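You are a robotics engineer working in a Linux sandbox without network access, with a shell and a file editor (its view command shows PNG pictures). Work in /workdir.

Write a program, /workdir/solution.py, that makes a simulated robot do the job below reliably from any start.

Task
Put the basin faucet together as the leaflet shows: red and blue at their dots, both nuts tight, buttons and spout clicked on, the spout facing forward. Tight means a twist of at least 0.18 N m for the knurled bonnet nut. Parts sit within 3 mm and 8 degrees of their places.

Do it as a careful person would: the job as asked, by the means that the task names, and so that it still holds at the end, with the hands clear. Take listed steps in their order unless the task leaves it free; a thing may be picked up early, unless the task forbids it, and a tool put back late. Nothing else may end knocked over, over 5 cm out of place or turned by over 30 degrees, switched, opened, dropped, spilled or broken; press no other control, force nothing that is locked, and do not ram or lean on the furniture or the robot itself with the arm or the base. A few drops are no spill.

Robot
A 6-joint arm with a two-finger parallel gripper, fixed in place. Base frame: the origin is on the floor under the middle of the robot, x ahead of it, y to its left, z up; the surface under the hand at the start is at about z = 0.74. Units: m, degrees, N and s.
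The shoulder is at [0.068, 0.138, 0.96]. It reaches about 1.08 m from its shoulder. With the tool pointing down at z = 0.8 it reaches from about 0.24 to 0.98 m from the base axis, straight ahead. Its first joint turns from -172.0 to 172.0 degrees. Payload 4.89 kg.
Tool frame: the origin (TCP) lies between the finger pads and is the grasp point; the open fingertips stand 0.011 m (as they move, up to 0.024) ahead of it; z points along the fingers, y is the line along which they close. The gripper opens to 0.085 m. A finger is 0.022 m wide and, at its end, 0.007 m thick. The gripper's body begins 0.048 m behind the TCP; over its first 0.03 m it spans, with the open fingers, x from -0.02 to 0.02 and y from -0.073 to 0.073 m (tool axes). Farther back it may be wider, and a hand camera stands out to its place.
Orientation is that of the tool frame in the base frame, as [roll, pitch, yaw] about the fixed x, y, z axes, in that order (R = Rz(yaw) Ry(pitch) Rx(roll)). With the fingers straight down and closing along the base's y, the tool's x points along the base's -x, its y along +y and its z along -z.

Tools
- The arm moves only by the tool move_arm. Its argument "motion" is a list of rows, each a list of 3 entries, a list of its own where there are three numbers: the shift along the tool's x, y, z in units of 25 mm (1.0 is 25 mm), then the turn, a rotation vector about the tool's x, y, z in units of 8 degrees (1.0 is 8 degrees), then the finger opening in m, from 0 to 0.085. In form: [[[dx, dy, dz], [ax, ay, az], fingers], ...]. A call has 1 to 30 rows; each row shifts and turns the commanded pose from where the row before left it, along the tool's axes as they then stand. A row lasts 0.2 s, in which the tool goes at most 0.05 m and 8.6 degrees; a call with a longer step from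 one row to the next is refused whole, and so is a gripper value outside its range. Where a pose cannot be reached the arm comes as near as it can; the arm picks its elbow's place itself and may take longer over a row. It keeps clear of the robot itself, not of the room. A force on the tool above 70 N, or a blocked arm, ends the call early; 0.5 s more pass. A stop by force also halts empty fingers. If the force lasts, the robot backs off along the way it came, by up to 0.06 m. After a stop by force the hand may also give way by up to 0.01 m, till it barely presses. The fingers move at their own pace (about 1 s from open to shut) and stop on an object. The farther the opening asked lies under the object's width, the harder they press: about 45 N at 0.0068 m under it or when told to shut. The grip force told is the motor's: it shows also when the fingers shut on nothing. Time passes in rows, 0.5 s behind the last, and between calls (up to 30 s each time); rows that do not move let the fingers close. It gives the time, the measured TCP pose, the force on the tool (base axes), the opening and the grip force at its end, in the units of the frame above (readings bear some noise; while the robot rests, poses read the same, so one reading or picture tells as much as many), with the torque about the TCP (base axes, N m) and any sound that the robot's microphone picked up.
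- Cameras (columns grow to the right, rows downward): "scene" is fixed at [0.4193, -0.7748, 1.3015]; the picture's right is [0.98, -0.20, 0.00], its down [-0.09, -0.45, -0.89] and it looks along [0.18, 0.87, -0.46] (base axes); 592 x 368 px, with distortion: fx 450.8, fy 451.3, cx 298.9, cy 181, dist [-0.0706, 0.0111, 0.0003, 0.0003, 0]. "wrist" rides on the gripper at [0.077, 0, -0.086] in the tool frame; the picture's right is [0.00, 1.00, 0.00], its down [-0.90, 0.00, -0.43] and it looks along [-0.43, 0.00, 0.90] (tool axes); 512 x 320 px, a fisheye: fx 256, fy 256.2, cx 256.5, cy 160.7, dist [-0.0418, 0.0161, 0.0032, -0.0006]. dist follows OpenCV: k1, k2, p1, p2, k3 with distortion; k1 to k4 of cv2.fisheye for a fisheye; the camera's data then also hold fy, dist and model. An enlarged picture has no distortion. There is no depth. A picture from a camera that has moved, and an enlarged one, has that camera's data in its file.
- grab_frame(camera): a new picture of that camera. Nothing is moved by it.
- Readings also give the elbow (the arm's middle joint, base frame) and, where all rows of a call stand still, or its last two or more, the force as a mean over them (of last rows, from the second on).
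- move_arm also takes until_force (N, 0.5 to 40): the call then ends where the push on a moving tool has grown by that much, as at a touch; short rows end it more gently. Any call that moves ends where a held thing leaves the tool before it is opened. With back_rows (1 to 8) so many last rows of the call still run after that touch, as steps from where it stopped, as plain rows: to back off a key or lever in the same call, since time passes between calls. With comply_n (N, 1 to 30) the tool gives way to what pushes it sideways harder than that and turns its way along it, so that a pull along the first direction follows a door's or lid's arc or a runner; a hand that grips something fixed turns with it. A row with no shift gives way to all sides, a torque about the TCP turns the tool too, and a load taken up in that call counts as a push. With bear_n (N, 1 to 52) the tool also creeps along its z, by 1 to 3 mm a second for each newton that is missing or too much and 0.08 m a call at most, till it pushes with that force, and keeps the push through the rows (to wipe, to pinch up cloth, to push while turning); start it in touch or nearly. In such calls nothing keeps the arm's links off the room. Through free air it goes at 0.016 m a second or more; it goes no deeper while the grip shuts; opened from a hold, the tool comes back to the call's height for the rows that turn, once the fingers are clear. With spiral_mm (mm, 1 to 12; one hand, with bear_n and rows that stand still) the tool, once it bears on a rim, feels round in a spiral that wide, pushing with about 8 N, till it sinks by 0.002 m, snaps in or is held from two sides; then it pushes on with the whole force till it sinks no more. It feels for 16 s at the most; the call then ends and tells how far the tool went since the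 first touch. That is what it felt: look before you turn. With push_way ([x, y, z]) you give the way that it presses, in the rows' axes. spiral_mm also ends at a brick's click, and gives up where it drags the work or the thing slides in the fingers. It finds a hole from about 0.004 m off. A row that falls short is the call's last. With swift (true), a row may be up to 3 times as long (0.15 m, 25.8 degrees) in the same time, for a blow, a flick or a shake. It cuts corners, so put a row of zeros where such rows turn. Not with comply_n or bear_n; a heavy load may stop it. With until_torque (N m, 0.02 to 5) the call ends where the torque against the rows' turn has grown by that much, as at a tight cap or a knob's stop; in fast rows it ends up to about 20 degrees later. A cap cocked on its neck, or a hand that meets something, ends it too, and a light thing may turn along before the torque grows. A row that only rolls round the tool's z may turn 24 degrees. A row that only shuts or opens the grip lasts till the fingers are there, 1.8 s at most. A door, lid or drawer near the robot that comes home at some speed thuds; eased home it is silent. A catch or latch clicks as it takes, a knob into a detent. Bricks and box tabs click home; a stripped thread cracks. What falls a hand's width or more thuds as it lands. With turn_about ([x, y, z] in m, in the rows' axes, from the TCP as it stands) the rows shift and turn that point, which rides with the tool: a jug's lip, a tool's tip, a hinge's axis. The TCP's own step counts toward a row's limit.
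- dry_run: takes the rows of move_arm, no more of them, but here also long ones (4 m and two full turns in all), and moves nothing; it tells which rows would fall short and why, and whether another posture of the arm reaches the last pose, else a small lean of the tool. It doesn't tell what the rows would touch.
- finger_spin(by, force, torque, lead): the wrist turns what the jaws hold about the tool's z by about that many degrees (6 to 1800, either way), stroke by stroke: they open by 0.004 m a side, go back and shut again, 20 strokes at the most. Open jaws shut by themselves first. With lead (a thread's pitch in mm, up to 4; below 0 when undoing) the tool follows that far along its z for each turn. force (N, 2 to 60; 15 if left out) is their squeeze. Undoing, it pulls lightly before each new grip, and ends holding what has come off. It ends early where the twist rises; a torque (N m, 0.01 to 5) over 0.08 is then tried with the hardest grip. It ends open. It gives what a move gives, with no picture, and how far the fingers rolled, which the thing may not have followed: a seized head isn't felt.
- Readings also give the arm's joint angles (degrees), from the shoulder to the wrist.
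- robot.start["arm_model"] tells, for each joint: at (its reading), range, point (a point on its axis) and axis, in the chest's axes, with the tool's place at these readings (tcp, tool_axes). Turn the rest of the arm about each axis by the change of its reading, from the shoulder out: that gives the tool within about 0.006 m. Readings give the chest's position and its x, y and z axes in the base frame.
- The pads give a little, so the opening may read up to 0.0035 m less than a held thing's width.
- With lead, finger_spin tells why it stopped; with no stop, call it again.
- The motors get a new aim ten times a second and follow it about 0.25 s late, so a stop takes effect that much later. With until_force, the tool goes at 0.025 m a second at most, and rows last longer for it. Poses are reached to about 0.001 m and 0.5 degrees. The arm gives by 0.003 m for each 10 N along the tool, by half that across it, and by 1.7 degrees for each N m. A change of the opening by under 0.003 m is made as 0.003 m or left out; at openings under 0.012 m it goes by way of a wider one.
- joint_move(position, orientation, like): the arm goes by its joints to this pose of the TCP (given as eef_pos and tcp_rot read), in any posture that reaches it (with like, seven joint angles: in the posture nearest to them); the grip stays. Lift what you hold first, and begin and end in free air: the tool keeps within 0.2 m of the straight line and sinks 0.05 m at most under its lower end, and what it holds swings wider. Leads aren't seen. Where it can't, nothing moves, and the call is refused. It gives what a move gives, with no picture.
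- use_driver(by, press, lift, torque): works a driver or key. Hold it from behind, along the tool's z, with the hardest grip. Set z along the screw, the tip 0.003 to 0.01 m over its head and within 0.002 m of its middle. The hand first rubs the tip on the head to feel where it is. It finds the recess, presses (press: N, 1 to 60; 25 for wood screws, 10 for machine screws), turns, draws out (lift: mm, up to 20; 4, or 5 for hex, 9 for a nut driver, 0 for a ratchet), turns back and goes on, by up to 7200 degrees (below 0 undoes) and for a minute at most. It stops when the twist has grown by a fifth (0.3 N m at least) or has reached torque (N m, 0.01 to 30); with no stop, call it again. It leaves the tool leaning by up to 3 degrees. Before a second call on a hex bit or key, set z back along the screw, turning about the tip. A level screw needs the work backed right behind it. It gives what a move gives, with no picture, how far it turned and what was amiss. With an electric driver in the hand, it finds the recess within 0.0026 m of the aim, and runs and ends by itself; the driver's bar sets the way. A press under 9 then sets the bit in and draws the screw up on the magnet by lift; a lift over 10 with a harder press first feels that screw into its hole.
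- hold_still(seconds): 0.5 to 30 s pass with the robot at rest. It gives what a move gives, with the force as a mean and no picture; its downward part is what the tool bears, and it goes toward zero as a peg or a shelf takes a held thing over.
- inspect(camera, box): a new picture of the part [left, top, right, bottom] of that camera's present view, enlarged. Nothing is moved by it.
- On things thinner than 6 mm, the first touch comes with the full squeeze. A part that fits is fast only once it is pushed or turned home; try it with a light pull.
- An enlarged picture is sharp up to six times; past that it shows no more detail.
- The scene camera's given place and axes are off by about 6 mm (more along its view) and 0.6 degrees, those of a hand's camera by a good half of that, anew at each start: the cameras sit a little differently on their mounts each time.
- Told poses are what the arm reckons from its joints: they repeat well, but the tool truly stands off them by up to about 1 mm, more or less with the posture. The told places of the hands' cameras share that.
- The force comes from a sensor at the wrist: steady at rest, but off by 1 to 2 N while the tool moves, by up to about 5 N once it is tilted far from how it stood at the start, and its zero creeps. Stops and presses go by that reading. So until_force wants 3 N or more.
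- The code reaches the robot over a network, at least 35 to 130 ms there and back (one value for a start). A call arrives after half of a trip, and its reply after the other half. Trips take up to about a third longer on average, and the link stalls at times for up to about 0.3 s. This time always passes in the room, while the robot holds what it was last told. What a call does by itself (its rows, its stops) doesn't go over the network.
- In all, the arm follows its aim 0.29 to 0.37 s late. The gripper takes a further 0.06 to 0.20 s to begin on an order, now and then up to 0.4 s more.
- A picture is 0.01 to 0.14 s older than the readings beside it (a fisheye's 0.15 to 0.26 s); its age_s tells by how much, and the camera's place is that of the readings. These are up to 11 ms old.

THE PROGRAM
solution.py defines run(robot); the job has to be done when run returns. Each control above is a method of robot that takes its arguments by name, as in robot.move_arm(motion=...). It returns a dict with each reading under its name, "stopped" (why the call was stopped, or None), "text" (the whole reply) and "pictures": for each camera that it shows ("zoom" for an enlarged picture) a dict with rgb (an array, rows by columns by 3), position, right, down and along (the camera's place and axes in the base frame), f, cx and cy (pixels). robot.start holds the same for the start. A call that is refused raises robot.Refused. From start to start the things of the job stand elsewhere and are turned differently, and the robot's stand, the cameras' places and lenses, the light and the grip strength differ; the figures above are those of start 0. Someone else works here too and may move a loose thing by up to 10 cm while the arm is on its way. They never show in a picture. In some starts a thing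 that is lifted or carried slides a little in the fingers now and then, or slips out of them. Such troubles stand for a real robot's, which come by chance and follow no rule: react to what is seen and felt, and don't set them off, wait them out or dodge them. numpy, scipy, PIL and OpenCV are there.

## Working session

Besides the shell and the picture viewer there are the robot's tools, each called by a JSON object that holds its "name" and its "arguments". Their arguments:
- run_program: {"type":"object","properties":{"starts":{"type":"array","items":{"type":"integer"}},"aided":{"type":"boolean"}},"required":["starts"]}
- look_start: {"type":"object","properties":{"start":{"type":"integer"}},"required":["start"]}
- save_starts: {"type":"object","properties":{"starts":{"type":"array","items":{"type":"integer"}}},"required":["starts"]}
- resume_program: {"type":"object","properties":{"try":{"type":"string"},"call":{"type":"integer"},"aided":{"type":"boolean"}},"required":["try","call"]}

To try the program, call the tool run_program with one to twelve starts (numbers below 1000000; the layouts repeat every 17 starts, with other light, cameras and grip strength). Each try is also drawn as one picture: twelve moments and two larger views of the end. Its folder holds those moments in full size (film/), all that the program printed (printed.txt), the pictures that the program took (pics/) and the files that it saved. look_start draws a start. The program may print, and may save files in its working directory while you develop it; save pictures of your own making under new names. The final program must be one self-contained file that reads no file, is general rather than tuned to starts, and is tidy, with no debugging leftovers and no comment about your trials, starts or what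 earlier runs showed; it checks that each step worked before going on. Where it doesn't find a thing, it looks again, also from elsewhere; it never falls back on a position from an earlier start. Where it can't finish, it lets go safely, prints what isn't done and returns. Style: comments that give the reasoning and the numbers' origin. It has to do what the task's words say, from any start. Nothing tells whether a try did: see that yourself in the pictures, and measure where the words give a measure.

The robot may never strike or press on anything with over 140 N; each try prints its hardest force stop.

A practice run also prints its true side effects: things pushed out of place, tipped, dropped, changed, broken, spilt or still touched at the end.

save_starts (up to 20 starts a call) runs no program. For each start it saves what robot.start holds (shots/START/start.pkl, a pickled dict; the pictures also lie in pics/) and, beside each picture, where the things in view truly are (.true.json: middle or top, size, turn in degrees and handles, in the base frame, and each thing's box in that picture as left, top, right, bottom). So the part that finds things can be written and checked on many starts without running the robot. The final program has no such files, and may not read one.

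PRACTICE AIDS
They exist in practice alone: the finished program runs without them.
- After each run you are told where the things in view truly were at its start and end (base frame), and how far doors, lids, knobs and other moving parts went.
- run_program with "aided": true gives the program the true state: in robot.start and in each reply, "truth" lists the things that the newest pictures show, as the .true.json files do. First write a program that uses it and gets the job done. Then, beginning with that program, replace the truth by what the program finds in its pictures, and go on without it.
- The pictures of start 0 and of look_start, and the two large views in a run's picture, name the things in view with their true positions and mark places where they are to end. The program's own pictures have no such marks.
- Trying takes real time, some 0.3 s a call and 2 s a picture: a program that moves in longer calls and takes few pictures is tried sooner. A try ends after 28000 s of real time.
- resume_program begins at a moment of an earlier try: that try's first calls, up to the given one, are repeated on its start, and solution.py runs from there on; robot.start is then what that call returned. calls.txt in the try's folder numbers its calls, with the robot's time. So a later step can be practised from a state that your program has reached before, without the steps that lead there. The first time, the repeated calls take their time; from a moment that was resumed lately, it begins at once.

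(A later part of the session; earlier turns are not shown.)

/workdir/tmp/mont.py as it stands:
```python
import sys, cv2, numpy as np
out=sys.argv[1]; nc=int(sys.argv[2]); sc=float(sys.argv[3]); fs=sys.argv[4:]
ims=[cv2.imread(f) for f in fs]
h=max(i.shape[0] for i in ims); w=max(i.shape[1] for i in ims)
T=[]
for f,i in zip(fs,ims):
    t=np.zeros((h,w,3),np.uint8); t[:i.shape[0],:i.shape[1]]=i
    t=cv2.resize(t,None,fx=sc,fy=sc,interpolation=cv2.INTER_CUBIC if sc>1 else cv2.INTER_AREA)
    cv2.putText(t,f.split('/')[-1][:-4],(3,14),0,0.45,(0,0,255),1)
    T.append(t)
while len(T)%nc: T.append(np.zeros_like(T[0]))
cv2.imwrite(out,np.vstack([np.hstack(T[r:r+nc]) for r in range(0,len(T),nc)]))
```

{"name": "run_program", "arguments": {"starts": [0,1,2,4,5,6,7,8,9,10,11,12], "aided": true}}

```text
start 0: the program ran to its end; ended at 6 s after 2 calls; force stops 0; side effects: none; picture: runs/005_start0/film.png
truly, at the start (base frame, m): red valve cartridge middle [0.763, 0.181, 0.77], turned -2.0 degrees; chrome valve cover middle [0.661, 0.695, 0.76], turned 68.0 degrees; cross handle middle [0.702, 0.522, 0.748], turned -14.0 degrees; blue valve cartridge middle [0.432, 0.444, 0.77], turned 22.0 degrees; chrome valve cover middle [0.837, -0.281, 0.76], turned 115.0 degrees; cross handle middle [0.774, -0.134, 0.748], turned 95.0 degrees; black spout seal middle [0.854, -0.131, 0.744], turned -157.0 degrees; drain lift rod middle [0.76, 0.459, 0.793], turned -65.0 degrees; knurled bonnet nut middle [0.49, 0.527, 0.748], turned 145.0 degrees; red index button middle [0.563, 0.43, 0.746], turned -32.0 degrees; knurled bonnet nut middle [0.724, -0.003, 0.748], turned 49.0 degrees; blue index button middle [0.812, 0.126, 0.746], turned 78.0 degrees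; faucet spout middle [0.833, 0.315, 0.799], turned -169.0 degrees
truly, at the end (base frame, m): red valve cartridge middle [0.763, 0.181, 0.77], turned -2.0 degrees; chrome valve cover middle [0.661, 0.695, 0.76], turned 68.0 degrees; cross handle middle [0.702, 0.522, 0.748], turned -14.0 degrees; blue valve cartridge middle [0.432, 0.444, 0.77], turned 22.0 degrees; chrome valve cover middle [0.837, -0.281, 0.76], turned 115.0 degrees; cross handle middle [0.774, -0.134, 0.748], turned 95.0 degrees; black spout seal middle [0.854, -0.131, 0.744], turned -157.0 degrees; drain lift rod middle [0.76, 0.459, 0.793], turned -65.0 degrees; knurled bonnet nut middle [0.49, 0.527, 0.748], turned 145.0 degrees; red index button middle [0.563, 0.43, 0.746], turned -32.0 degrees; knurled bonnet nut middle [0.724, -0.003, 0.748], turned 49.0 degrees; blue index button middle [0.812, 0.126, 0.746], turned 78.0 degrees; faucet spout middle [0.833, 0.315, 0.799], turned -169.0 degrees
{'name': 'faucet spout', 'centre': [0.833, 0.315, 0.799], 'size': [0.03, 0.127, 0.104], 'yaw': -169.0, 'tilt': 7, 'foot_top_z': [0.74, 0.859]}
[{'name': 'faucet spout', 'centre': [0.833, 0.315, 0.799], 'size': [0.03, 0.127, 0.104], 'yaw': -169.0, 'tilt': 7, 'foot_top_z': [0.74, 0.859]}]

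start 1: the program ran to its end; ended at 6 s after 2 calls; force stops 0; side effects: none; picture: runs/005_start1/film.png
truly, at the start (base frame, m): red valve cartridge middle [0.465, 0.527, 0.77], turned 21.0 degrees; chrome valve cover middle [0.314, 0.857, 0.76], turned 149.0 degrees; cross handle middle [0.371, 0.429, 0.748], turned -3.0 degrees; blue valve cartridge middle [0.241, 0.566, 0.77], turned -153.0 degrees; chrome valve cover middle [0.745, 0.634, 0.76], turned 161.0 degrees; cross handle middle [0.813, 0.458, 0.748], turned 50.0 degrees; black spout seal middle [0.667, 0.484, 0.744], turned -124.0 degrees; drain lift rod middle [0.404, 0.798, 0.793], turned -5.0 degrees; knurled bonnet nut middle [0.187, 0.701, 0.748], turned 145.0 degrees; red index button middle [0.403, 0.55, 0.746], turned 152.0 degrees; knurled bonnet nut middle [0.922, 0.597, 0.748], turned -37.0 degrees; blue index button middle [0.798, 0.551, 0.746], turned 16.0 degrees; faucet spout middle [0.443, 0.863, 0.758], turned 70.0 degrees
truly, at the end (base frame, m): red valve cartridge middle [0.465, 0.527, 0.77], turned 21.0 degrees; chrome valve cover middle [0.314, 0.857, 0.76], turned 149.0 degrees; cross handle middle [0.371, 0.429, 0.748], turned -3.0 degrees; blue valve cartridge middle [0.241, 0.566, 0.77], turned -153.0 degrees; chrome valve cover middle [0.745, 0.634, 0.76], turned 161.0 degrees; cross handle middle [0.813, 0.458, 0.748], turned 50.0 degrees; black spout seal middle [0.667, 0.484, 0.744], turned -124.0 degrees; drain lift rod middle [0.404, 0.798, 0.793], turned -5.0 degrees; knurled bonnet nut middle [0.187, 0.701, 0.748], turned 145.0 degrees; red index button middle [0.403, 0.55, 0.746], turned 152.0 degrees; knurled bonnet nut middle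 [0.922, 0.597, 0.748], turned -37.0 degrees; blue index button middle [0.798, 0.551, 0.746], turned 16.0 degrees; faucet spout middle [0.443, 0.863, 0.758], turned 70.0 degrees
{'name': 'faucet spout', 'centre': [0.443, 0.863, 0.758], 'size': [0.03, 0.127, 0.104], 'yaw': 70.0, 'tilt': 82, 'foot_top_z': [0.73, 0.785]}
[{'name': 'faucet spout', 'centre': [0.443, 0.863, 0.758], 'size': [0.03, 0.127, 0.104], 'yaw': 70.0, 'tilt': 82, 'foot_top_z': [0.73, 0.785]}]

start 2: the program ran to its end; ended at 6 s after 2 calls; force stops 0; side effects: none; picture: runs/005_start2/film.png
truly, at the start (base frame, m): red valve cartridge middle [0.746, 0.441, 0.77], turned 50.0 degrees; chrome valve cover middle [0.095, 0.629, 0.76], turned -65.0 degrees; cross handle middle [0.193, 0.44, 0.748], turned -142.0 degrees; blue valve cartridge middle [0.347, 0.767, 0.77], turned 100.0 degrees; chrome valve cover middle [0.604, 0.535, 0.76], turned -89.0 degrees; cross handle middle [0.705, 0.237, 0.748], turned -93.0 degrees; black spout seal middle [0.609, 0.274, 0.744], turned 139.0 degrees; drain lift rod middle [0.262, 0.671, 0.793], turned -25.0 degrees; knurled bonnet nut middle [0.071, 0.443, 0.748], turned 78.0 degrees; red index button middle [0.248, 0.546, 0.746], turned 127.0 degrees; knurled bonnet nut middle [0.678, 0.489, 0.748], turned -30.0 degrees; blue index button middle [0.534, 0.526, 0.746], turned -132.0 degrees; faucet spout middle [0.366, 0.614, 0.76], turned -26.0 degrees
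truly, at the end (base frame, m): red valve cartridge middle [0.746, 0.441, 0.77], turned 50.0 degrees; chrome valve cover middle [0.095, 0.629, 0.76], turned -65.0 degrees; cross handle middle [0.193, 0.44, 0.748], turned -142.0 degrees; blue valve cartridge middle [0.347, 0.767, 0.77], turned 100.0 degrees; chrome valve cover middle [0.604, 0.535, 0.76], turned -89.0 degrees; cross handle middle [0.705, 0.237, 0.748], turned -93.0 degrees; black spout seal middle [0.609, 0.274, 0.744], turned 139.0 degrees; drain lift rod middle [0.262, 0.671, 0.793], turned -25.0 degrees; knurled bonnet nut middle [0.071, 0.443, 0.748], turned 78.0 degrees; red index button middle [0.248, 0.546, 0.746], turned 127.0 degrees; knurled bonnet nut middle [0.678, 0.489, 0.748], turned -30.0 degrees; blue index button middle [0.534, 0.526, 0.746], turned -132.0 degrees; faucet spout middle [0.366, 0.614, 0.76], turned -26.0 degrees
{'name': 'faucet spout', 'centre': [0.366, 0.614, 0.76], 'size': [0.03, 0.127, 0.104], 'yaw': -26.0, 'tilt': 84, 'foot_top_z': [0.739, 0.781]}
[{'name': 'faucet spout', 'centre': [0.366, 0.614, 0.76], 'size': [0.03, 0.127, 0.104], 'yaw': -26.0, 'tilt': 84, 'foot_top_z': [0.739, 0.781]}]

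start 4: the program ran to its end; ended at 6 s after 2 calls; force stops 0; side effects: none; picture: runs/005_start4/film.png
truly, at the start (base frame, m): red valve cartridge middle [0.496, 0.501, 0.77], turned 60.0 degrees; chrome valve cover middle [0.181, 0.815, 0.76], turned 172.0 degrees; cross handle middle [0.293, 0.869, 0.748], turned -156.0 degrees; blue valve cartridge middle [0.358, 0.574, 0.77], turned -76.0 degrees; chrome valve cover middle [0.851, 0.625, 0.76], turned 35.0 degrees; cross handle middle [0.941, 0.414, 0.748], turned -77.0 degrees; black spout seal middle [0.643, 0.461, 0.744], turned 43.0 degrees; drain lift rod middle [0.524, 0.687, 0.793], turned -15.0 degrees; knurled bonnet nut middle [0.343, 0.488, 0.748], turned -1.0 degrees; red index button middle [0.46, 0.768, 0.746], turned -146.0 degrees; knurled bonnet nut middle [0.858, 0.45, 0.748], turned 89.0 degrees; blue index button middle [0.815, 0.501, 0.746], turned -84.0 degrees; faucet spout middle [0.601, 0.749, 0.76], turned 45.0 degrees
truly, at the end (base frame, m): red valve cartridge middle [0.496, 0.501, 0.77], turned 60.0 degrees; chrome valve cover middle [0.181, 0.815, 0.76], turned 172.0 degrees; cross handle middle [0.293, 0.869, 0.748], turned -156.0 degrees; blue valve cartridge middle [0.358, 0.574, 0.77], turned -76.0 degrees; chrome valve cover middle [0.851, 0.625, 0.76], turned 35.0 degrees; cross handle middle [0.941, 0.414, 0.748], turned -77.0 degrees; black spout seal middle [0.643, 0.461, 0.744], turned 43.0 degrees; drain lift rod middle [0.524, 0.687, 0.793], turned -15.0 degrees; knurled bonnet nut middle [0.343, 0.488, 0.748], turned -1.0 degrees; red index button middle [0.46, 0.768, 0.746], turned -146.0 degrees; knurled bonnet nut middle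 [0.858, 0.45, 0.748], turned 89.0 degrees; blue index button middle [0.815, 0.501, 0.746], turned -84.0 degrees; faucet spout middle [0.601, 0.749, 0.76], turned 45.0 degrees
{'name': 'faucet spout', 'centre': [0.601, 0.749, 0.76], 'size': [0.03, 0.127, 0.104], 'yaw': 45.0, 'tilt': 104, 'foot_top_z': [0.733, 0.787]}
[{'name': 'faucet spout', 'centre': [0.601, 0.749, 0.76], 'size': [0.03, 0.127, 0.104], 'yaw': 45.0, 'tilt': 104, 'foot_top_z': [0.733, 0.787]}]

start 5: the program ran to its end; ended at 6 s after 2 calls; force stops 0; side effects: none; picture: runs/005_start5/film.png
truly, at the start (base frame, m): red valve cartridge middle [0.918, 0.282, 0.77], turned -149.0 degrees; chrome valve cover middle [0.444, 0.539, 0.76], turned 67.0 degrees; cross handle middle [0.65, 0.619, 0.748], turned -123.0 degrees; blue valve cartridge middle [0.464, 0.643, 0.77], turned 105.0 degrees; chrome valve cover middle [0.907, 0.082, 0.76], turned 160.0 degrees; cross handle middle [0.785, 0.076, 0.748], turned -70.0 degrees; black spout seal middle [0.831, 0.299, 0.744], turned 72.0 degrees; drain lift rod middle [0.654, 0.474, 0.793], turned -41.0 degrees; knurled bonnet nut middle [0.424, 0.37, 0.748], turned -158.0 degrees; red index button middle [0.505, 0.45, 0.746], turned 41.0 degrees; knurled bonnet nut middle [0.957, -0.017, 0.748], turned -143.0 degrees; blue index button middle [1.101, 0.163, 0.746], turned 21.0 degrees; faucet spout middle [0.681, 0.434, 0.761], turned 172.0 degrees; spout rest middle [0.717, 0.417, 0.768], turned -41.0 degrees
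truly, at the end (base frame, m): red valve cartridge middle [0.918, 0.282, 0.77], turned -149.0 degrees; chrome valve cover middle [0.444, 0.539, 0.76], turned 67.0 degrees; cross handle middle [0.65, 0.619, 0.748], turned -123.0 degrees; blue valve cartridge middle [0.464, 0.643, 0.77], turned 105.0 degrees; chrome valve cover middle [0.907, 0.082, 0.76], turned 160.0 degrees; cross handle middle [0.785, 0.076, 0.748], turned -70.0 degrees; black spout seal middle [0.831, 0.299, 0.744], turned 72.0 degrees; drain lift rod middle [0.654, 0.474, 0.793], turned -41.0 degrees; knurled bonnet nut middle [0.424, 0.37, 0.748], turned -158.0 degrees; red index button middle [0.505, 0.45, 0.746], turned 41.0 degrees; knurled bonnet nut middle [0.957, -0.017, 0.748], turned -143.0 degrees; blue index button middle [1.101, 0.163, 0.746], turned 21.0 degrees; faucet spout middle [0.681, 0.434, 0.761], turned 172.0 degrees; spout rest middle [0.717, 0.417, 0.768], turned -41.0 degrees
{'name': 'faucet spout', 'centre': [0.681, 0.434, 0.761], 'size': [0.03, 0.127, 0.104], 'yaw': 172.0, 'tilt': 85, 'foot_top_z': [0.739, 0.783]}
[{'name': 'faucet spout', 'centre': [0.681, 0.434, 0.761], 'size': [0.03, 0.127, 0.104], 'yaw': 172.0, 'tilt': 85, 'foot_top_z': [0.739, 0.783]}]

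start 6: the program ran to its end; ended at 6 s after 2 calls; force stops 0; side effects: none; picture: runs/005_start6/film.png
truly, at the start (base frame, m): red valve cartridge middle [0.282, 0.588, 0.77], turned -33.0 degrees; chrome valve cover middle [0.118, 0.458, 0.76], turned -55.0 degrees; cross handle middle [-0.105, 0.472, 0.748], turned -57.0 degrees; blue valve cartridge middle [0.093, 0.537, 0.77], turned -156.0 degrees; chrome valve cover middle [0.456, 0.506, 0.76], turned -142.0 degrees; cross handle middle [0.556, 0.827, 0.748], turned -169.0 degrees; black spout seal middle [0.291, 0.786, 0.744], turned 127.0 degrees; drain lift rod middle [0.066, 0.853, 0.793], turned -2.0 degrees; knurled bonnet nut middle [-0.016, 0.67, 0.748], turned -13.0 degrees; red index button middle [0.003, 0.778, 0.746], turned 2.0 degrees; knurled bonnet nut middle [0.589, 0.621, 0.748], turned -134.0 degrees; blue index button middle [0.498, 0.772, 0.746], turned -123.0 degrees; faucet spout middle [0.119, 0.838, 0.764], turned -3.0 degrees
truly, at the end (base frame, m): red valve cartridge middle [0.282, 0.588, 0.77], turned -33.0 degrees; chrome valve cover middle [0.118, 0.458, 0.76], turned -55.0 degrees; cross handle middle [-0.105, 0.472, 0.748], turned -57.0 degrees; blue valve cartridge middle [0.093, 0.537, 0.77], turned -156.0 degrees; chrome valve cover middle [0.456, 0.506, 0.76], turned -142.0 degrees; cross handle middle [0.556, 0.827, 0.748], turned -169.0 degrees; black spout seal middle [0.291, 0.786, 0.744], turned 127.0 degrees; drain lift rod middle [0.066, 0.853, 0.793], turned -2.0 degrees; knurled bonnet nut middle [-0.016, 0.67, 0.748], turned -13.0 degrees; red index button middle [0.003, 0.778, 0.746], turned 2.0 degrees; knurled bonnet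 nut middle [0.589, 0.621, 0.748], turned -134.0 degrees; blue index button middle [0.498, 0.772, 0.746], turned -123.0 degrees; faucet spout middle [0.119, 0.838, 0.764], turned -3.0 degrees
{'name': 'faucet spout', 'centre': [0.119, 0.838, 0.764], 'size': [0.03, 0.127, 0.104], 'yaw': -3.0, 'tilt': 66, 'foot_top_z': [0.717, 0.812]}
[{'name': 'faucet spout', 'centre': [0.119, 0.838, 0.764], 'size': [0.03, 0.127, 0.104], 'yaw': -3.0, 'tilt': 66, 'foot_top_z': [0.717, 0.812]}]

start 7: the program ran to its end; ended at 6 s after 2 calls; force stops 0; side effects: none; picture: runs/005_start7/film.png
truly, at the start (base frame, m): red valve cartridge middle [0.831, 0.28, 0.77], turned 151.0 degrees; chrome valve cover middle [0.167, 0.562, 0.76], turned 113.0 degrees; cross handle middle [0.395, 0.731, 0.748], turned -45.0 degrees; blue valve cartridge middle [0.413, 0.584, 0.77], turned -140.0 degrees; chrome valve cover middle [0.809, 0.16, 0.76], turned 43.0 degrees; cross handle middle [0.732, 0.469, 0.748], turned -40.0 degrees; black spout seal middle [0.881, 0.327, 0.744], turned 98.0 degrees; drain lift rod middle [0.506, 0.62, 0.793], turned -17.0 degrees; knurled bonnet nut middle [0.385, 0.523, 0.748], turned 30.0 degrees; red index button middle [0.463, 0.532, 0.746], turned 126.0 degrees; knurled bonnet nut middle [0.942, 0.391, 0.748], turned 57.0 degrees; blue index button middle [0.829, 0.394, 0.746], turned -141.0 degrees; faucet spout middle [0.66, 0.55, 0.753], turned -44.0 degrees
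truly, at the end (base frame, m): red valve cartridge middle [0.831, 0.28, 0.77], turned 151.0 degrees; chrome valve cover middle [0.167, 0.562, 0.76], turned 113.0 degrees; cross handle middle [0.395, 0.731, 0.748], turned -45.0 degrees; blue valve cartridge middle [0.413, 0.584, 0.77], turned -140.0 degrees; chrome valve cover middle [0.809, 0.16, 0.76], turned 43.0 degrees; cross handle middle [0.732, 0.469, 0.748], turned -40.0 degrees; black spout seal middle [0.881, 0.327, 0.744], turned 98.0 degrees; drain lift rod middle [0.506, 0.62, 0.793], turned -17.0 degrees; knurled bonnet nut middle [0.385, 0.523, 0.748], turned 30.0 degrees; red index button middle [0.463, 0.532, 0.746], turned 126.0 degrees; knurled bonnet nut middle [0.942, 0.391, 0.748], turned 57.0 degrees; blue index button middle [0.829, 0.394, 0.746], turned -141.0 degrees; faucet spout middle [0.66, 0.55, 0.753], turned -44.0 degrees
{'name': 'faucet spout', 'centre': [0.66, 0.55, 0.753], 'size': [0.03, 0.127, 0.104], 'yaw': -44.0, 'tilt': 93, 'foot_top_z': [0.736, 0.771]}
[{'name': 'faucet spout', 'centre': [0.66, 0.55, 0.753], 'size': [0.03, 0.127, 0.104], 'yaw': -44.0, 'tilt': 93, 'foot_top_z': [0.736, 0.771]}]

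start 8: the program ran to its end; ended at 6 s after 2 calls; force stops 0; side effects: none; picture: runs/005_start8/film.png
truly, at the start (base frame, m): red valve cartridge middle [0.511, 0.659, 0.77], turned -120.0 degrees; chrome valve cover middle [0.147, 0.669, 0.76], turned -174.0 degrees; cross handle middle [0.185, 0.832, 0.748], turned 28.0 degrees; blue valve cartridge middle [0.15, 0.604, 0.77], turned -75.0 degrees; chrome valve cover middle [0.609, 0.436, 0.76], turned 71.0 degrees; cross handle middle [0.73, 0.672, 0.748], turned -9.0 degrees; black spout seal middle [0.558, 0.736, 0.744], turned -165.0 degrees; drain lift rod middle [0.248, 0.743, 0.793], turned 1.0 degrees; knurled bonnet nut middle [0.127, 0.393, 0.748], turned -39.0 degrees; red index button middle [0.223, 0.506, 0.746], turned -76.0 degrees; knurled bonnet nut middle [0.68, 0.578, 0.748], turned -96.0 degrees; blue index button middle [0.635, 0.684, 0.746], turned -12.0 degrees; faucet spout middle [0.36, 0.694, 0.76], turned -78.0 degrees
truly, at the end (base frame, m): red valve cartridge middle [0.511, 0.659, 0.77], turned -120.0 degrees; chrome valve cover middle [0.147, 0.669, 0.76], turned -174.0 degrees; cross handle middle [0.185, 0.832, 0.748], turned 28.0 degrees; blue valve cartridge middle [0.15, 0.604, 0.77], turned -75.0 degrees; chrome valve cover middle [0.609, 0.436, 0.76], turned 71.0 degrees; cross handle middle [0.73, 0.672, 0.748], turned -9.0 degrees; black spout seal middle [0.558, 0.736, 0.744], turned -165.0 degrees; drain lift rod middle [0.248, 0.743, 0.793], turned 1.0 degrees; knurled bonnet nut middle [0.127, 0.393, 0.748], turned -39.0 degrees; red index button middle [0.223, 0.506, 0.746], turned -76.0 degrees; knurled bonnet nut middle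 [0.68, 0.578, 0.748], turned -96.0 degrees; blue index button middle [0.635, 0.684, 0.746], turned -12.0 degrees; faucet spout middle [0.36, 0.694, 0.76], turned -78.0 degrees
{'name': 'faucet spout', 'centre': [0.36, 0.694, 0.76], 'size': [0.03, 0.127, 0.104], 'yaw': -78.0, 'tilt': 104, 'foot_top_z': [0.733, 0.787]}
[{'name': 'faucet spout', 'centre': [0.36, 0.694, 0.76], 'size': [0.03, 0.127, 0.104], 'yaw': -78.0, 'tilt': 104, 'foot_top_z': [0.733, 0.787]}]

start 9: the program ran to its end; ended at 6 s after 2 calls; force stops 0; side effects: none; picture: runs/005_start9/film.png
truly, at the start (base frame, m): red valve cartridge middle [0.284, 0.563, 0.77], turned -164.0 degrees; chrome valve cover middle [-0.06, 0.652, 0.76], turned -138.0 degrees; cross handle middle [-0.037, 0.897, 0.748], turned 157.0 degrees; blue valve cartridge middle [0.08, 0.625, 0.77], turned 141.0 degrees; chrome valve cover middle [0.638, 0.775, 0.76], turned 37.0 degrees; cross handle middle [0.528, 0.574, 0.748], turned 142.0 degrees; black spout seal middle [0.059, 0.735, 0.744], turned -149.0 degrees; drain lift rod middle [0.05, 0.803, 0.793], turned 7.0 degrees; knurled bonnet nut middle [-0.045, 0.543, 0.748], turned 24.0 degrees; red index button middle [0.119, 0.723, 0.746], turned 32.0 degrees; knurled bonnet nut middle [0.594, 0.672, 0.748], turned -96.0 degrees; blue index button middle [0.536, 0.794, 0.746], turned 100.0 degrees; faucet spout middle [0.232, 0.804, 0.759], turned -20.0 degrees
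truly, at the end (base frame, m): red valve cartridge middle [0.284, 0.563, 0.77], turned -164.0 degrees; chrome valve cover middle [-0.06, 0.652, 0.76], turned -138.0 degrees; cross handle middle [-0.037, 0.897, 0.748], turned 157.0 degrees; blue valve cartridge middle [0.08, 0.625, 0.77], turned 141.0 degrees; chrome valve cover middle [0.638, 0.775, 0.76], turned 37.0 degrees; cross handle middle [0.528, 0.574, 0.748], turned 142.0 degrees; black spout seal middle [0.059, 0.735, 0.744], turned -149.0 degrees; drain lift rod middle [0.05, 0.803, 0.793], turned 7.0 degrees; knurled bonnet nut middle [-0.045, 0.543, 0.748], turned 24.0 degrees; red index button middle [0.119, 0.723, 0.746], turned 32.0 degrees; knurled bonnet nut middle [0.594, 0.672, 0.748], turned -96.0 degrees; blue index button middle [0.536, 0.794, 0.746], turned 100.0 degrees; faucet spout middle [0.232, 0.804, 0.759], turned -20.0 degrees
{'name': 'faucet spout', 'centre': [0.232, 0.804, 0.759], 'size': [0.03, 0.127, 0.104], 'yaw': -20.0, 'tilt': 94, 'foot_top_z': [0.732, 0.786]}
[{'name': 'faucet spout', 'centre': [0.232, 0.804, 0.759], 'size': [0.03, 0.127, 0.104], 'yaw': -20.0, 'tilt': 94, 'foot_top_z': [0.732, 0.786]}]

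start 10: the program ran to its end; ended at 6 s after 2 calls; force stops 0; side effects: none; picture: runs/005_start10/film.png
truly, at the start (base frame, m): red valve cartridge middle [0.272, 0.477, 0.77], turned 15.0 degrees; chrome valve cover middle [-0.237, 0.678, 0.76], turned -47.0 degrees; cross handle middle [0.022, 0.417, 0.748], turned 27.0 degrees; blue valve cartridge middle [0.311, 0.58, 0.77], turned 58.0 degrees; chrome valve cover middle [0.613, 0.834, 0.76], turned 9.0 degrees; cross handle middle [0.311, 0.725, 0.748], turned -83.0 degrees; black spout seal middle [0.406, 0.495, 0.744], turned -82.0 degrees; drain lift rod middle [0.006, 0.773, 0.793], turned 15.0 degrees; knurled bonnet nut middle [-0.141, 0.582, 0.748], turned -18.0 degrees; red index button middle [0.014, 0.589, 0.746], turned -3.0 degrees; knurled bonnet nut middle [0.598, 0.6, 0.748], turned 82.0 degrees; blue index button middle [0.45, 0.552, 0.746], turned -12.0 degrees; faucet spout middle [0.099, 0.717, 0.753], turned 98.0 degrees; spout rest middle [0.088, 0.794, 0.768], turned 15.0 degrees
truly, at the end (base frame, m): red valve cartridge middle [0.272, 0.477, 0.77], turned 15.0 degrees; chrome valve cover middle [-0.237, 0.678, 0.76], turned -47.0 degrees; cross handle middle [0.022, 0.417, 0.748], turned 27.0 degrees; blue valve cartridge middle [0.311, 0.58, 0.77], turned 58.0 degrees; chrome valve cover middle [0.613, 0.834, 0.76], turned 9.0 degrees; cross handle middle [0.311, 0.725, 0.748], turned -83.0 degrees; black spout seal middle [0.406, 0.495, 0.744], turned -82.0 degrees; drain lift rod middle [0.006, 0.773, 0.793], turned 15.0 degrees; knurled bonnet nut middle [-0.141, 0.582, 0.748], turned -18.0 degrees; red index button middle [0.014, 0.589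, 0.746], turned -3.0 degrees; knurled bonnet nut middle [0.598, 0.6, 0.748], turned 82.0 degrees; blue index button middle [0.45, 0.552, 0.746], turned -12.0 degrees; faucet spout middle [0.099, 0.717, 0.753], turned 98.0 degrees; spout rest middle [0.088, 0.794, 0.768], turned 15.0 degrees
{'name': 'faucet spout', 'centre': [0.099, 0.717, 0.753], 'size': [0.03, 0.127, 0.104], 'yaw': 98.0, 'tilt': 93, 'foot_top_z': [0.736, 0.771]}
[{'name': 'faucet spout', 'centre': [0.099, 0.717, 0.753], 'size': [0.03, 0.127, 0.104], 'yaw': 98.0, 'tilt': 93, 'foot_top_z': [0.736, 0.771]}]

start 11: the program ran to its end; ended at 6 s after 2 calls; force stops 0; side effects: none; picture: runs/005_start11/film.png
truly, at the start (base frame, m): red valve cartridge middle [0.609, 0.511, 0.77], turned 6.0 degrees; chrome valve cover middle [-0.078, 0.658, 0.76], turned 100.0 degrees; cross handle middle [-0.147, 0.559, 0.748], turned 92.0 degrees; blue valve cartridge middle [0.039, 0.677, 0.77], turned 106.0 degrees; chrome valve cover middle [0.756, 0.693, 0.76], turned 6.0 degrees; cross handle middle [0.607, 0.712, 0.748], turned 70.0 degrees; black spout seal middle [0.459, 0.855, 0.744], turned 80.0 degrees; drain lift rod middle [0.084, 0.846, 0.793], turned -3.0 degrees; knurled bonnet nut middle [0.121, 0.611, 0.748], turned 59.0 degrees; red index button middle [0.088, 0.767, 0.746], turned 1.0 degrees; knurled bonnet nut middle [0.546, 0.578, 0.748], turned 132.0 degrees; faucet spout middle [0.062, 0.936, 0.753], turned -109.0 degrees
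truly, at the end (base frame, m): red valve cartridge middle [0.609, 0.511, 0.77], turned 6.0 degrees; chrome valve cover middle [-0.078, 0.658, 0.76], turned 100.0 degrees; cross handle middle [-0.147, 0.559, 0.748], turned 92.0 degrees; blue valve cartridge middle [0.039, 0.677, 0.77], turned 106.0 degrees; chrome valve cover middle [0.756, 0.693, 0.76], turned 6.0 degrees; cross handle middle [0.607, 0.712, 0.748], turned 70.0 degrees; black spout seal middle [0.459, 0.855, 0.744], turned 80.0 degrees; drain lift rod middle [0.084, 0.846, 0.793], turned -3.0 degrees; knurled bonnet nut middle [0.121, 0.611, 0.748], turned 59.0 degrees; red index button middle [0.088, 0.767, 0.746], turned 1.0 degrees; knurled bonnet nut middle [0.546, 0.578, 0.748], turned 132.0 degrees; faucet spout middle [0.062, 0.936, 0.753], turned -109.0 degrees
{'name': 'faucet spout', 'centre': [0.062, 0.936, 0.753], 'size': [0.03, 0.127, 0.104], 'yaw': -109.0, 'tilt': 93, 'foot_top_z': [0.736, 0.771]}
[{'name': 'faucet spout', 'centre': [0.062, 0.936, 0.753], 'size': [0.03, 0.127, 0.104], 'yaw': -109.0, 'tilt': 93, 'foot_top_z': [0.736, 0.771]}]

start 12: the program ran to its end; ended at 6 s after 2 calls; force stops 0; side effects: none; picture: runs/005_start12/film.png
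truly, at the start (base frame, m): red valve cartridge middle [0.53, 0.654, 0.77], turned -174.0 degrees; chrome valve cover middle [0.048, 0.485, 0.76], turned -62.0 degrees; cross handle middle [0.072, 0.617, 0.748], turned 165.0 degrees; blue valve cartridge middle [0.193, 0.549, 0.77], turned -105.0 degrees; chrome valve cover middle [0.63, 0.69, 0.76], turned -134.0 degrees; cross handle middle [0.723, 0.679, 0.748], turned -143.0 degrees; black spout seal middle [0.645, 0.388, 0.744], turned -7.0 degrees; drain lift rod middle [0.216, 0.714, 0.793], turned 7.0 degrees; knurled bonnet nut middle [0.188, 0.435, 0.748], turned -150.0 degrees; red index button middle [0.198, 0.491, 0.746], turned 149.0 degrees; knurled bonnet nut middle [0.808, 0.546, 0.748], turned 164.0 degrees; blue index button middle [0.643, 0.535, 0.746], turned -4.0 degrees; faucet spout middle [0.262, 0.666, 0.796], turned 30.0 degrees
truly, at the end (base frame, m): red valve cartridge middle [0.53, 0.654, 0.77], turned -174.0 degrees; chrome valve cover middle [0.048, 0.485, 0.76], turned -62.0 degrees; cross handle middle [0.072, 0.617, 0.748], turned 165.0 degrees; blue valve cartridge middle [0.193, 0.549, 0.77], turned -105.0 degrees; chrome valve cover middle [0.63, 0.69, 0.76], turned -134.0 degrees; cross handle middle [0.723, 0.679, 0.748], turned -143.0 degrees; black spout seal middle [0.645, 0.388, 0.744], turned -7.0 degrees; drain lift rod middle [0.216, 0.714, 0.793], turned 7.0 degrees; knurled bonnet nut middle [0.188, 0.435, 0.748], turned -150.0 degrees; red index button middle [0.198, 0.491, 0.746], turned 149.0 degrees; knurled bonnet nut middle [0.808, 0.546, 0.748], turned 164.0 degrees; blue index button middle [0.643, 0.535, 0.746], turned -4.0 degrees; faucet spout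 middle [0.262, 0.666, 0.796], turned 30.0 degrees
{'name': 'faucet spout', 'centre': [0.262, 0.666, 0.796], 'size': [0.03, 0.127, 0.104], 'yaw': 30.0, 'tilt': 152, 'foot_top_z': [0.72, 0.872]}
[{'name': 'faucet spout', 'centre': [0.262, 0.666, 0.796], 'size': [0.03, 0.127, 0.104], 'yaw': 30.0, 'tilt': 152, 'foot_top_z': [0.72, 0.872]}]
```

```bash
cd /workdir; fs=""; for i in 0 1 2 4 5 6 7 8 9 10 11 12; do cp runs/005_start$i/pics/*zoom.png tmp/s$i.png; fs="$fs tmp/s$i.png"; done; python3 tmp/mont.py tmp/m.png 3 1 $fs
```

```text
(no output)
```

View /workdir/tmp/m.png

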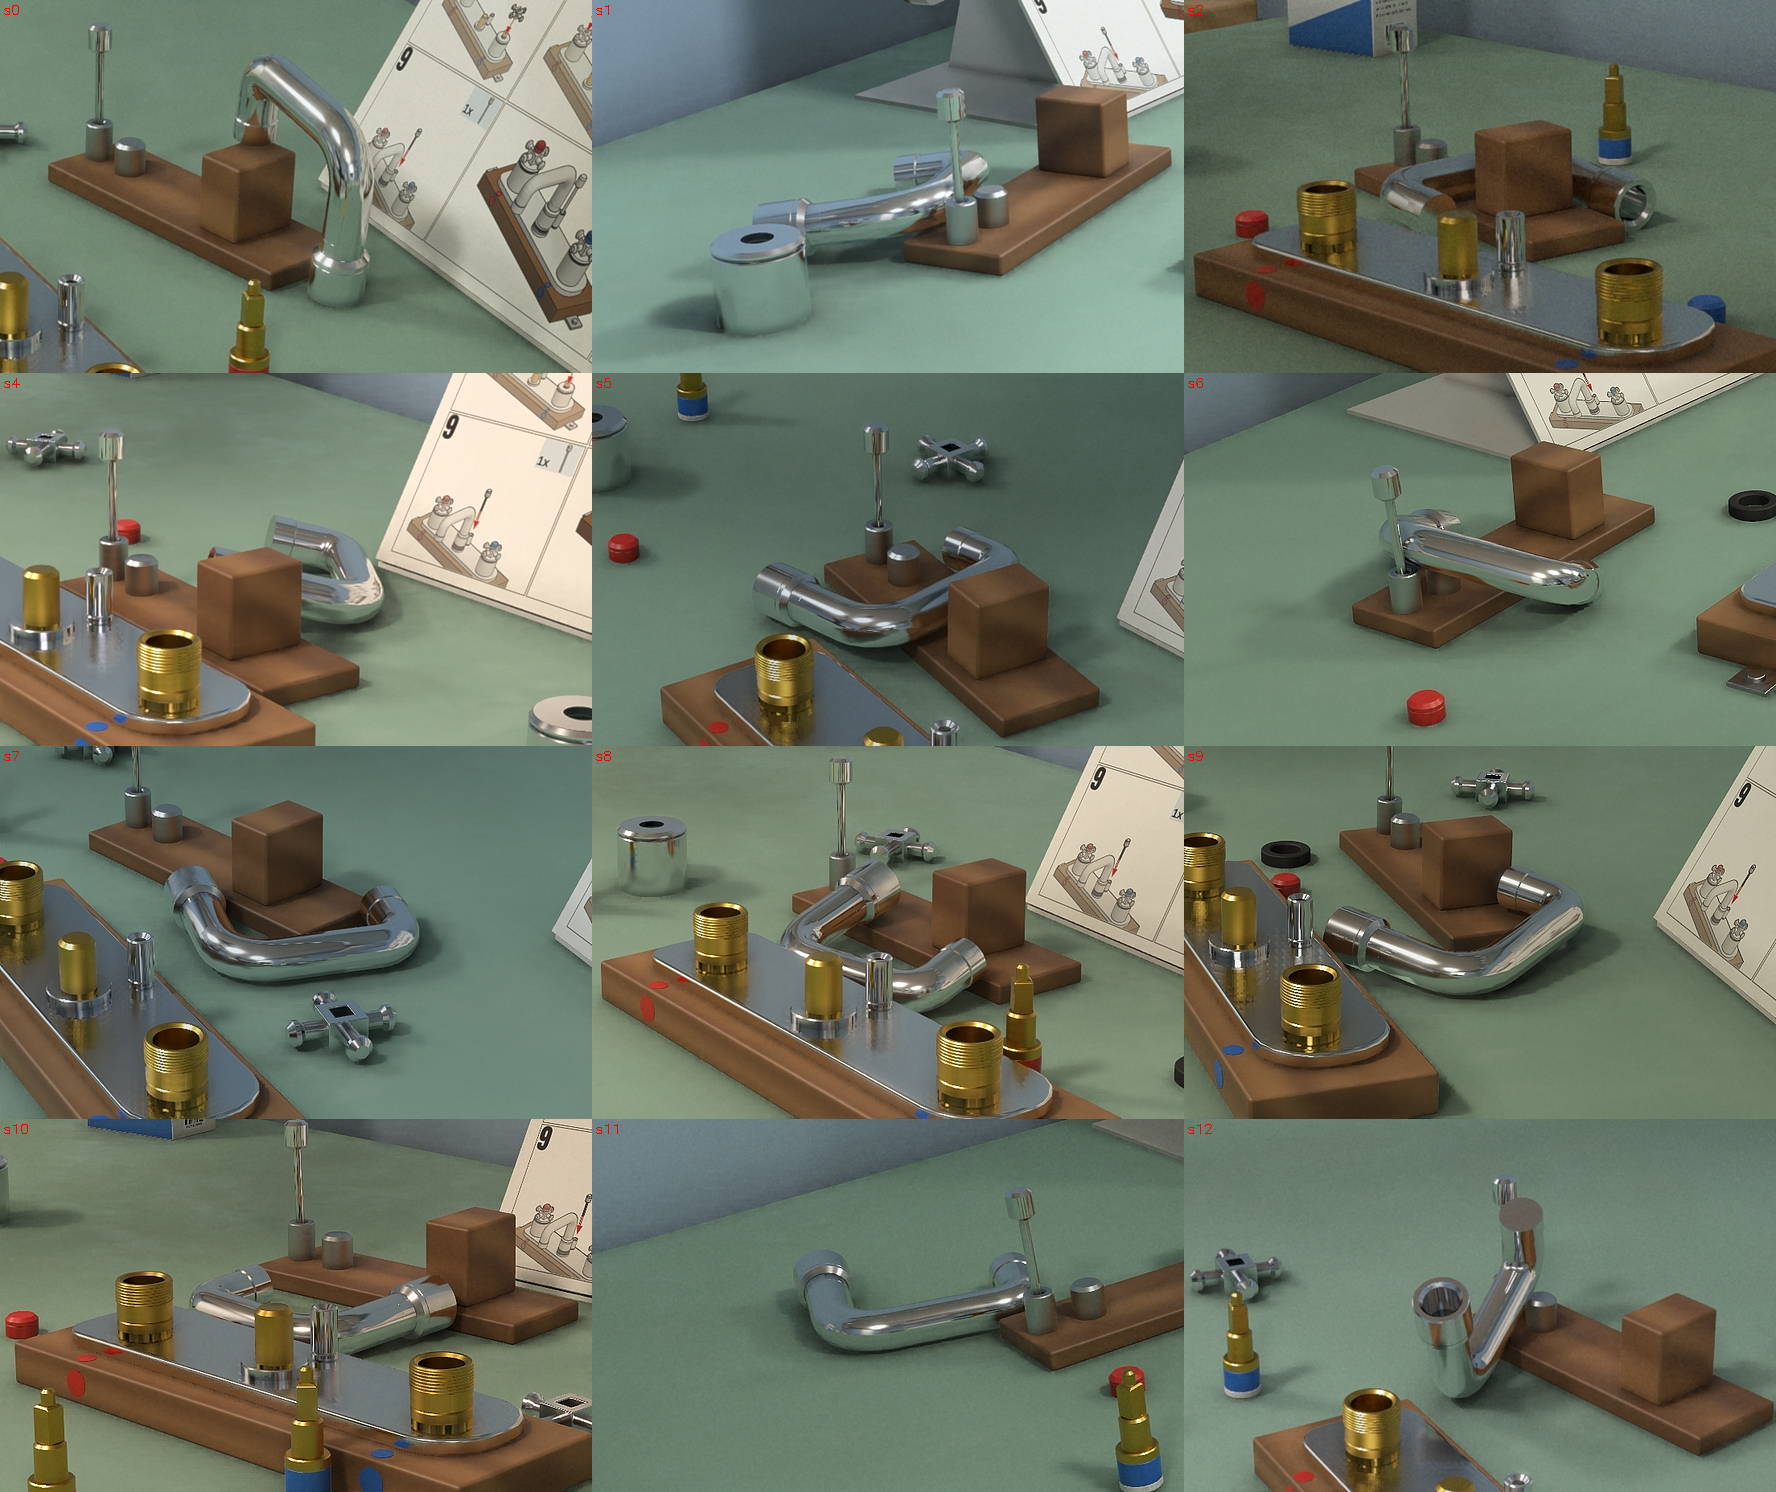

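```bash
mkdir -p /workdir/dev; cd /workdir
cat > dev/lib0.py <<'E'
import numpy as np, cv2
from scipy.spatial.transform import Rotation as Rot
def rv(v): return Rot.from_rotvec(v).as_matrix()
def rz(a): return rv([0,0,np.radians(a)])
DOWN=np.diag([-1.,1,-1])
def unit(v): v=np.asarray(v,float); return v/np.linalg.norm(v)
class Arm:
    def __init__(s,robot):
        s.r=robot; s.take(robot.start); s.open=s.last['grip_width'] if s.last['grip_width']<0.085 else 0.085
    def take(s,r):
        s.last=r; s.p=np.array(r['eef_pos']); s.R=Rot.from_euler('xyz',r['tcp_rot'],degrees=True).as_matrix(); return r
    def rows(s,p,R,op,step=0.04,ang=8,p0=None,R0=None):
        p0=s.p if p0 is None else p0; R0=s.R if R0 is None else R0
        w=Rot.from_matrix(R0.T@R).as_rotvec(); d=np.array(p)-p0
        n=int(max(1,np.ceil(np.linalg.norm(d)/step),np.ceil(np.degrees(np.linalg.norm(w))/ang)))
        return [[list((R0@rv(w*i/n)).T@d/n/0.025),list(np.degrees(w)/n/8),op] for i in range(n)]
    def go(s,p,R=None,op=None,step=0.04,ang=8,say=False,**k):
        R=s.R if R is None else R
        if op is not None: s.open=op
        rows=s.rows(p,R,s.open,step,ang)
        for i in range(0,len(rows),30):
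            r=s.take(s.r.move_arm(motion=rows[i:i+30],**k))
        if say or r['stopped']: print('go',np.round(p,4),'err mm',np.round((s.p-p)*1e3,1),'deg',np.round(np.degrees(Rot.from_matrix(R.T@s.R).as_rotvec()),2),'F',r['ft_force'],'T',r['wrist_torque'],'w',r['grip_width'],r['finger_force'],'t',r['time_s'],r['stopped'])
        return r
    def grip(s,op):
        s.open=op; r=s.take(s.r.move_arm(motion=[[[0,0,0],[0,0,0],op]]))
        print('grip',op,r['grip_width'],r['finger_force'],r['ft_force'],r['time_s']); return r
CAMP=np.array([0.077,0,-0.086]); CAMA=unit([-0.431,0,0.902])
def view_pose(target,dist,yaw,lean=0):
    "tool pose with the camera looking at target; lean 0: fingers straight down"
    R=rz(yaw)@DOWN@rv([0,np.radians(lean),0])
    return np.array(target)-R@(CAMP+CAMA*dist),R
def fish_px(pic,P):
    d=np.array(P)-pic['position']; x,y,z=d@pic['right'],d@pic['down'],d@pic['along']
    r=np.hypot(x,y); th=np.arctan2(r,z); k=pic['dist']
    td=th*(1+k[0]*th**2+k[1]*th**4+k[2]*th**6+k[3]*th**8)
    return pic['cx']+pic['f']*td*x/r, pic['cy']+pic['fy']*td*y/r
E
cat > solution.py <<'E'
import sys; sys.path.insert(0,'/workdir/dev')
from lib0 import *
import time
def run(robot):
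    a=Arm(robot); T=robot.start['truth']
    t0=time.time()
    p,R=view_pose([0.58,0.45,0.76],0.42,40)
    r=a.go(p,R,say=True); print(r.keys(), r['pictures'].keys(), time.time()-t0); print(r['text'])
    r=robot.grab_frame(camera='wrist'); print(r.keys(),r['text'],time.time()-t0); print(r['truth'])
    r=robot.inspect(camera='wrist',box=[128,40,384,200]); print(r['text'],{k:(v if k!='rgb' else v.shape) for k,v in r['pictures']['zoom'].items()},time.time()-t0)
    r=robot.inspect(camera='wrist',box=[0,0,200,200]); print(r['text'],{k:(v if k!='rgb' else v.shape) for k,v in r['pictures']['zoom'].items()},time.time()-t0)
    r=robot.inspect(camera='wrist',box=[0,0,512,320]); print(r['text'],{k:(v if k!='rgb' else v.shape) for k,v in r['pictures']['zoom'].items()},time.time()-t0)
    seen=set()
    for t in T:
        n=t['name'].split()[-1]
        if n in seen or np.hypot(t['centre'][0]-0.06,t['centre'][1])>0.9: continue
        seen.add(n)
        c=np.array(t['centre']); yaw=np.degrees(np.arctan2(c[1],c[0]))
        p,R=view_pose(c,0.24,yaw)
        a.go(p,R,say=True)
        w=max(43,256*max(t['size'])*0.9/0.24)
        r=robot.inspect(camera='wrist',box=[int(256-w),int(160-w*0.625),int(256+w),int(160+w*0.625)]); print(t['name'],r['text'],time.time()-t0)
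E
```

```text
(no output)
```

{"name": "run_program", "arguments": {"starts": [7], "aided": true}}

```text
start 7: the program ran to its end; ended at 26 s after 21 calls; force stops 0; side effects: none; picture: runs/006_start7/film.png
truly, at the start (base frame, m): red valve cartridge middle [0.831, 0.28, 0.77], turned 151.0 degrees; chrome valve cover middle [0.167, 0.562, 0.76], turned 113.0 degrees; cross handle middle [0.395, 0.731, 0.748], turned -45.0 degrees; blue valve cartridge middle [0.413, 0.584, 0.77], turned -140.0 degrees; chrome valve cover middle [0.809, 0.16, 0.76], turned 43.0 degrees; cross handle middle [0.732, 0.469, 0.748], turned -40.0 degrees; black spout seal middle [0.881, 0.327, 0.744], turned 98.0 degrees; drain lift rod middle [0.506, 0.62, 0.793], turned -17.0 degrees; knurled bonnet nut middle [0.385, 0.523, 0.748], turned 30.0 degrees; red index button middle [0.463, 0.532, 0.746], turned 126.0 degrees; knurled bonnet nut middle [0.942, 0.391, 0.748], turned 57.0 degrees; blue index button middle [0.829, 0.394, 0.746], turned -141.0 degrees; faucet spout middle [0.66, 0.55, 0.753], turned -44.0 degrees
truly, at the end (base frame, m): red valve cartridge middle [0.831, 0.28, 0.77], turned 151.0 degrees; chrome valve cover middle [0.167, 0.562, 0.76], turned 113.0 degrees; cross handle middle [0.395, 0.731, 0.748], turned -45.0 degrees; blue valve cartridge middle [0.413, 0.584, 0.77], turned -140.0 degrees; chrome valve cover middle [0.809, 0.16, 0.76], turned 43.0 degrees; cross handle middle [0.732, 0.469, 0.748], turned -40.0 degrees; black spout seal middle [0.881, 0.327, 0.744], turned 98.0 degrees; drain lift rod middle [0.506, 0.62, 0.793], turned -17.0 degrees; knurled bonnet nut middle [0.385, 0.523, 0.748], turned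 30.0 degrees; red index button middle [0.463, 0.532, 0.746], turned 126.0 degrees; knurled bonnet nut middle [0.942, 0.391, 0.748], turned 57.0 degrees; blue index button middle [0.829, 0.394, 0.746], turned -141.0 degrees; faucet spout middle [0.66, 0.55, 0.753], turned -44.0 degrees; spout rest middle [0.586, 0.596, 0.768], turned -17.0 degrees; leaflet middle [1.004, 0.584, 0.873], turned -35.0 degrees
 -0.9041]), 'f': 419.1, 'cx': 257.0, 'cy': 340.7, 'age_s': 0.254, 'rgb': (512, 512, 3)} 2.8427553176879883
0.83 times; it has an f, cx and cy of its own {'position': array([0.4418, 0.3352, 1.1398]), 'right': array([-0.6418,  0.7669, -0.0037]), 'down': array([0.6924, 0.5813, 0.4274]), 'along': array([ 0.33  ,  0.2717, -0.9041]), 'f': 213.3, 'cx': 457.1, 'cy': 457.1, 'age_s': 0.254, 'rgb': (512, 512, 3)} 3.387969493865967
0.47 times; it has an f, cx and cy of its own {'position': array([0.4418, 0.3353, 1.1398]), 'right': array([-0.6417,  0.767 , -0.0037]), 'down': array([0.6924, 0.5813, 0.4274]), 'along': array([ 0.33  ,  0.2717, -0.9041]), 'f': 119.4, 'cx': 255.8, 'cy': 255.8, 'age_s': 0.254, 'rgb': (512, 512, 3)} 3.9227025508880615
go [0.8059 0.2715 0.9005] err mm [ 0.1  0.6 -0.1] deg [-0.4  -0.2  -0.18] F [0.9, -0.3, -0.1] T [0.05, 0.14, 0.02] w 0.0852 0.1 t 4.9 None
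red valve cartridge 4.25 times; it has an f, cx and cy of its own 6.44835901260376
go [0.1595 0.5366 0.8905] err mm [-0.4  2.  -1.8] deg [0.1  0.2  0.25] F [0.1, 0.5, 0.4] T [-0.05, 0.03, -0.01] w 0.0852 0.1 t 9.4 None
chrome valve cover 5.87 times; it has an f, cx and cy of its own 9.726701974868774
go [0.3824 0.7077 0.8785] err mm [ 1.   0.4 -0.1] deg [-0.1   0.3  -0.28] F [-0.4, -0.6, -0.4] T [0.09, -0.05, 0.01] w 0.0852 0.1 t 11.8 None
cross handle 4.59 times; it has an f, cx and cy of its own 12.39572262763977
go [0.8562 0.3178 0.8745] err mm [-2.8 -1.6  2. ] deg [ 0.   -0.4   0.16] F [-0.4, 0.0, 0.0] T [0.0, -0.06, 0.01] w 0.0852 0.1 t 16.7 None
black spout seal 5.87 times; it has an f, cx and cy of its own 17.10020613670349
go [0.4893 0.5995 0.9235] err mm [ 1.9 -0.6  1. ] deg [0.   0.   0.28] F [0.1, -0.3, 0.2] T [0.06, 0.06, 0.01] w 0.0852 0.1 t 20.6 None
drain lift rod 3.10 times; it has an f, cx and cy of its own 20.919461488723755
go [0.3693 0.5017 0.8785] err mm [-0.   0.  -0.4] deg [-0.2  -0.2  -0.36] F [0.0, -0.9, 0.0] T [0.13, 0.02, 0.01] w 0.0852 0.1 t 22.4 None
knurled bonnet nut 5.87 times; it has an f, cx and cy of its own 23.077324151992798
go [0.4456 0.512  0.8765] err mm [ 0.2 -0.2 -0.1] deg [0.2  0.2  0.07] F [-0.1, -0.1, 0.8] T [0.01, -0.02, 0.01] w 0.0852 0.1 t 23.7 None
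red index button 5.87 times; it has an f, cx and cy of its own 24.772530794143677
go [0.6397 0.5331 0.8835] err mm [-1.5  0.3 -0. ] deg [-0.2   0.2  -0.19] F [-0.3, -0.3, 0.3] T [0.04, -0.05, 0.01] w 0.0852 0.0 t 26.3 None
faucet spout 1.85 times; it has an f, cx and cy of its own 28.010424613952637
```

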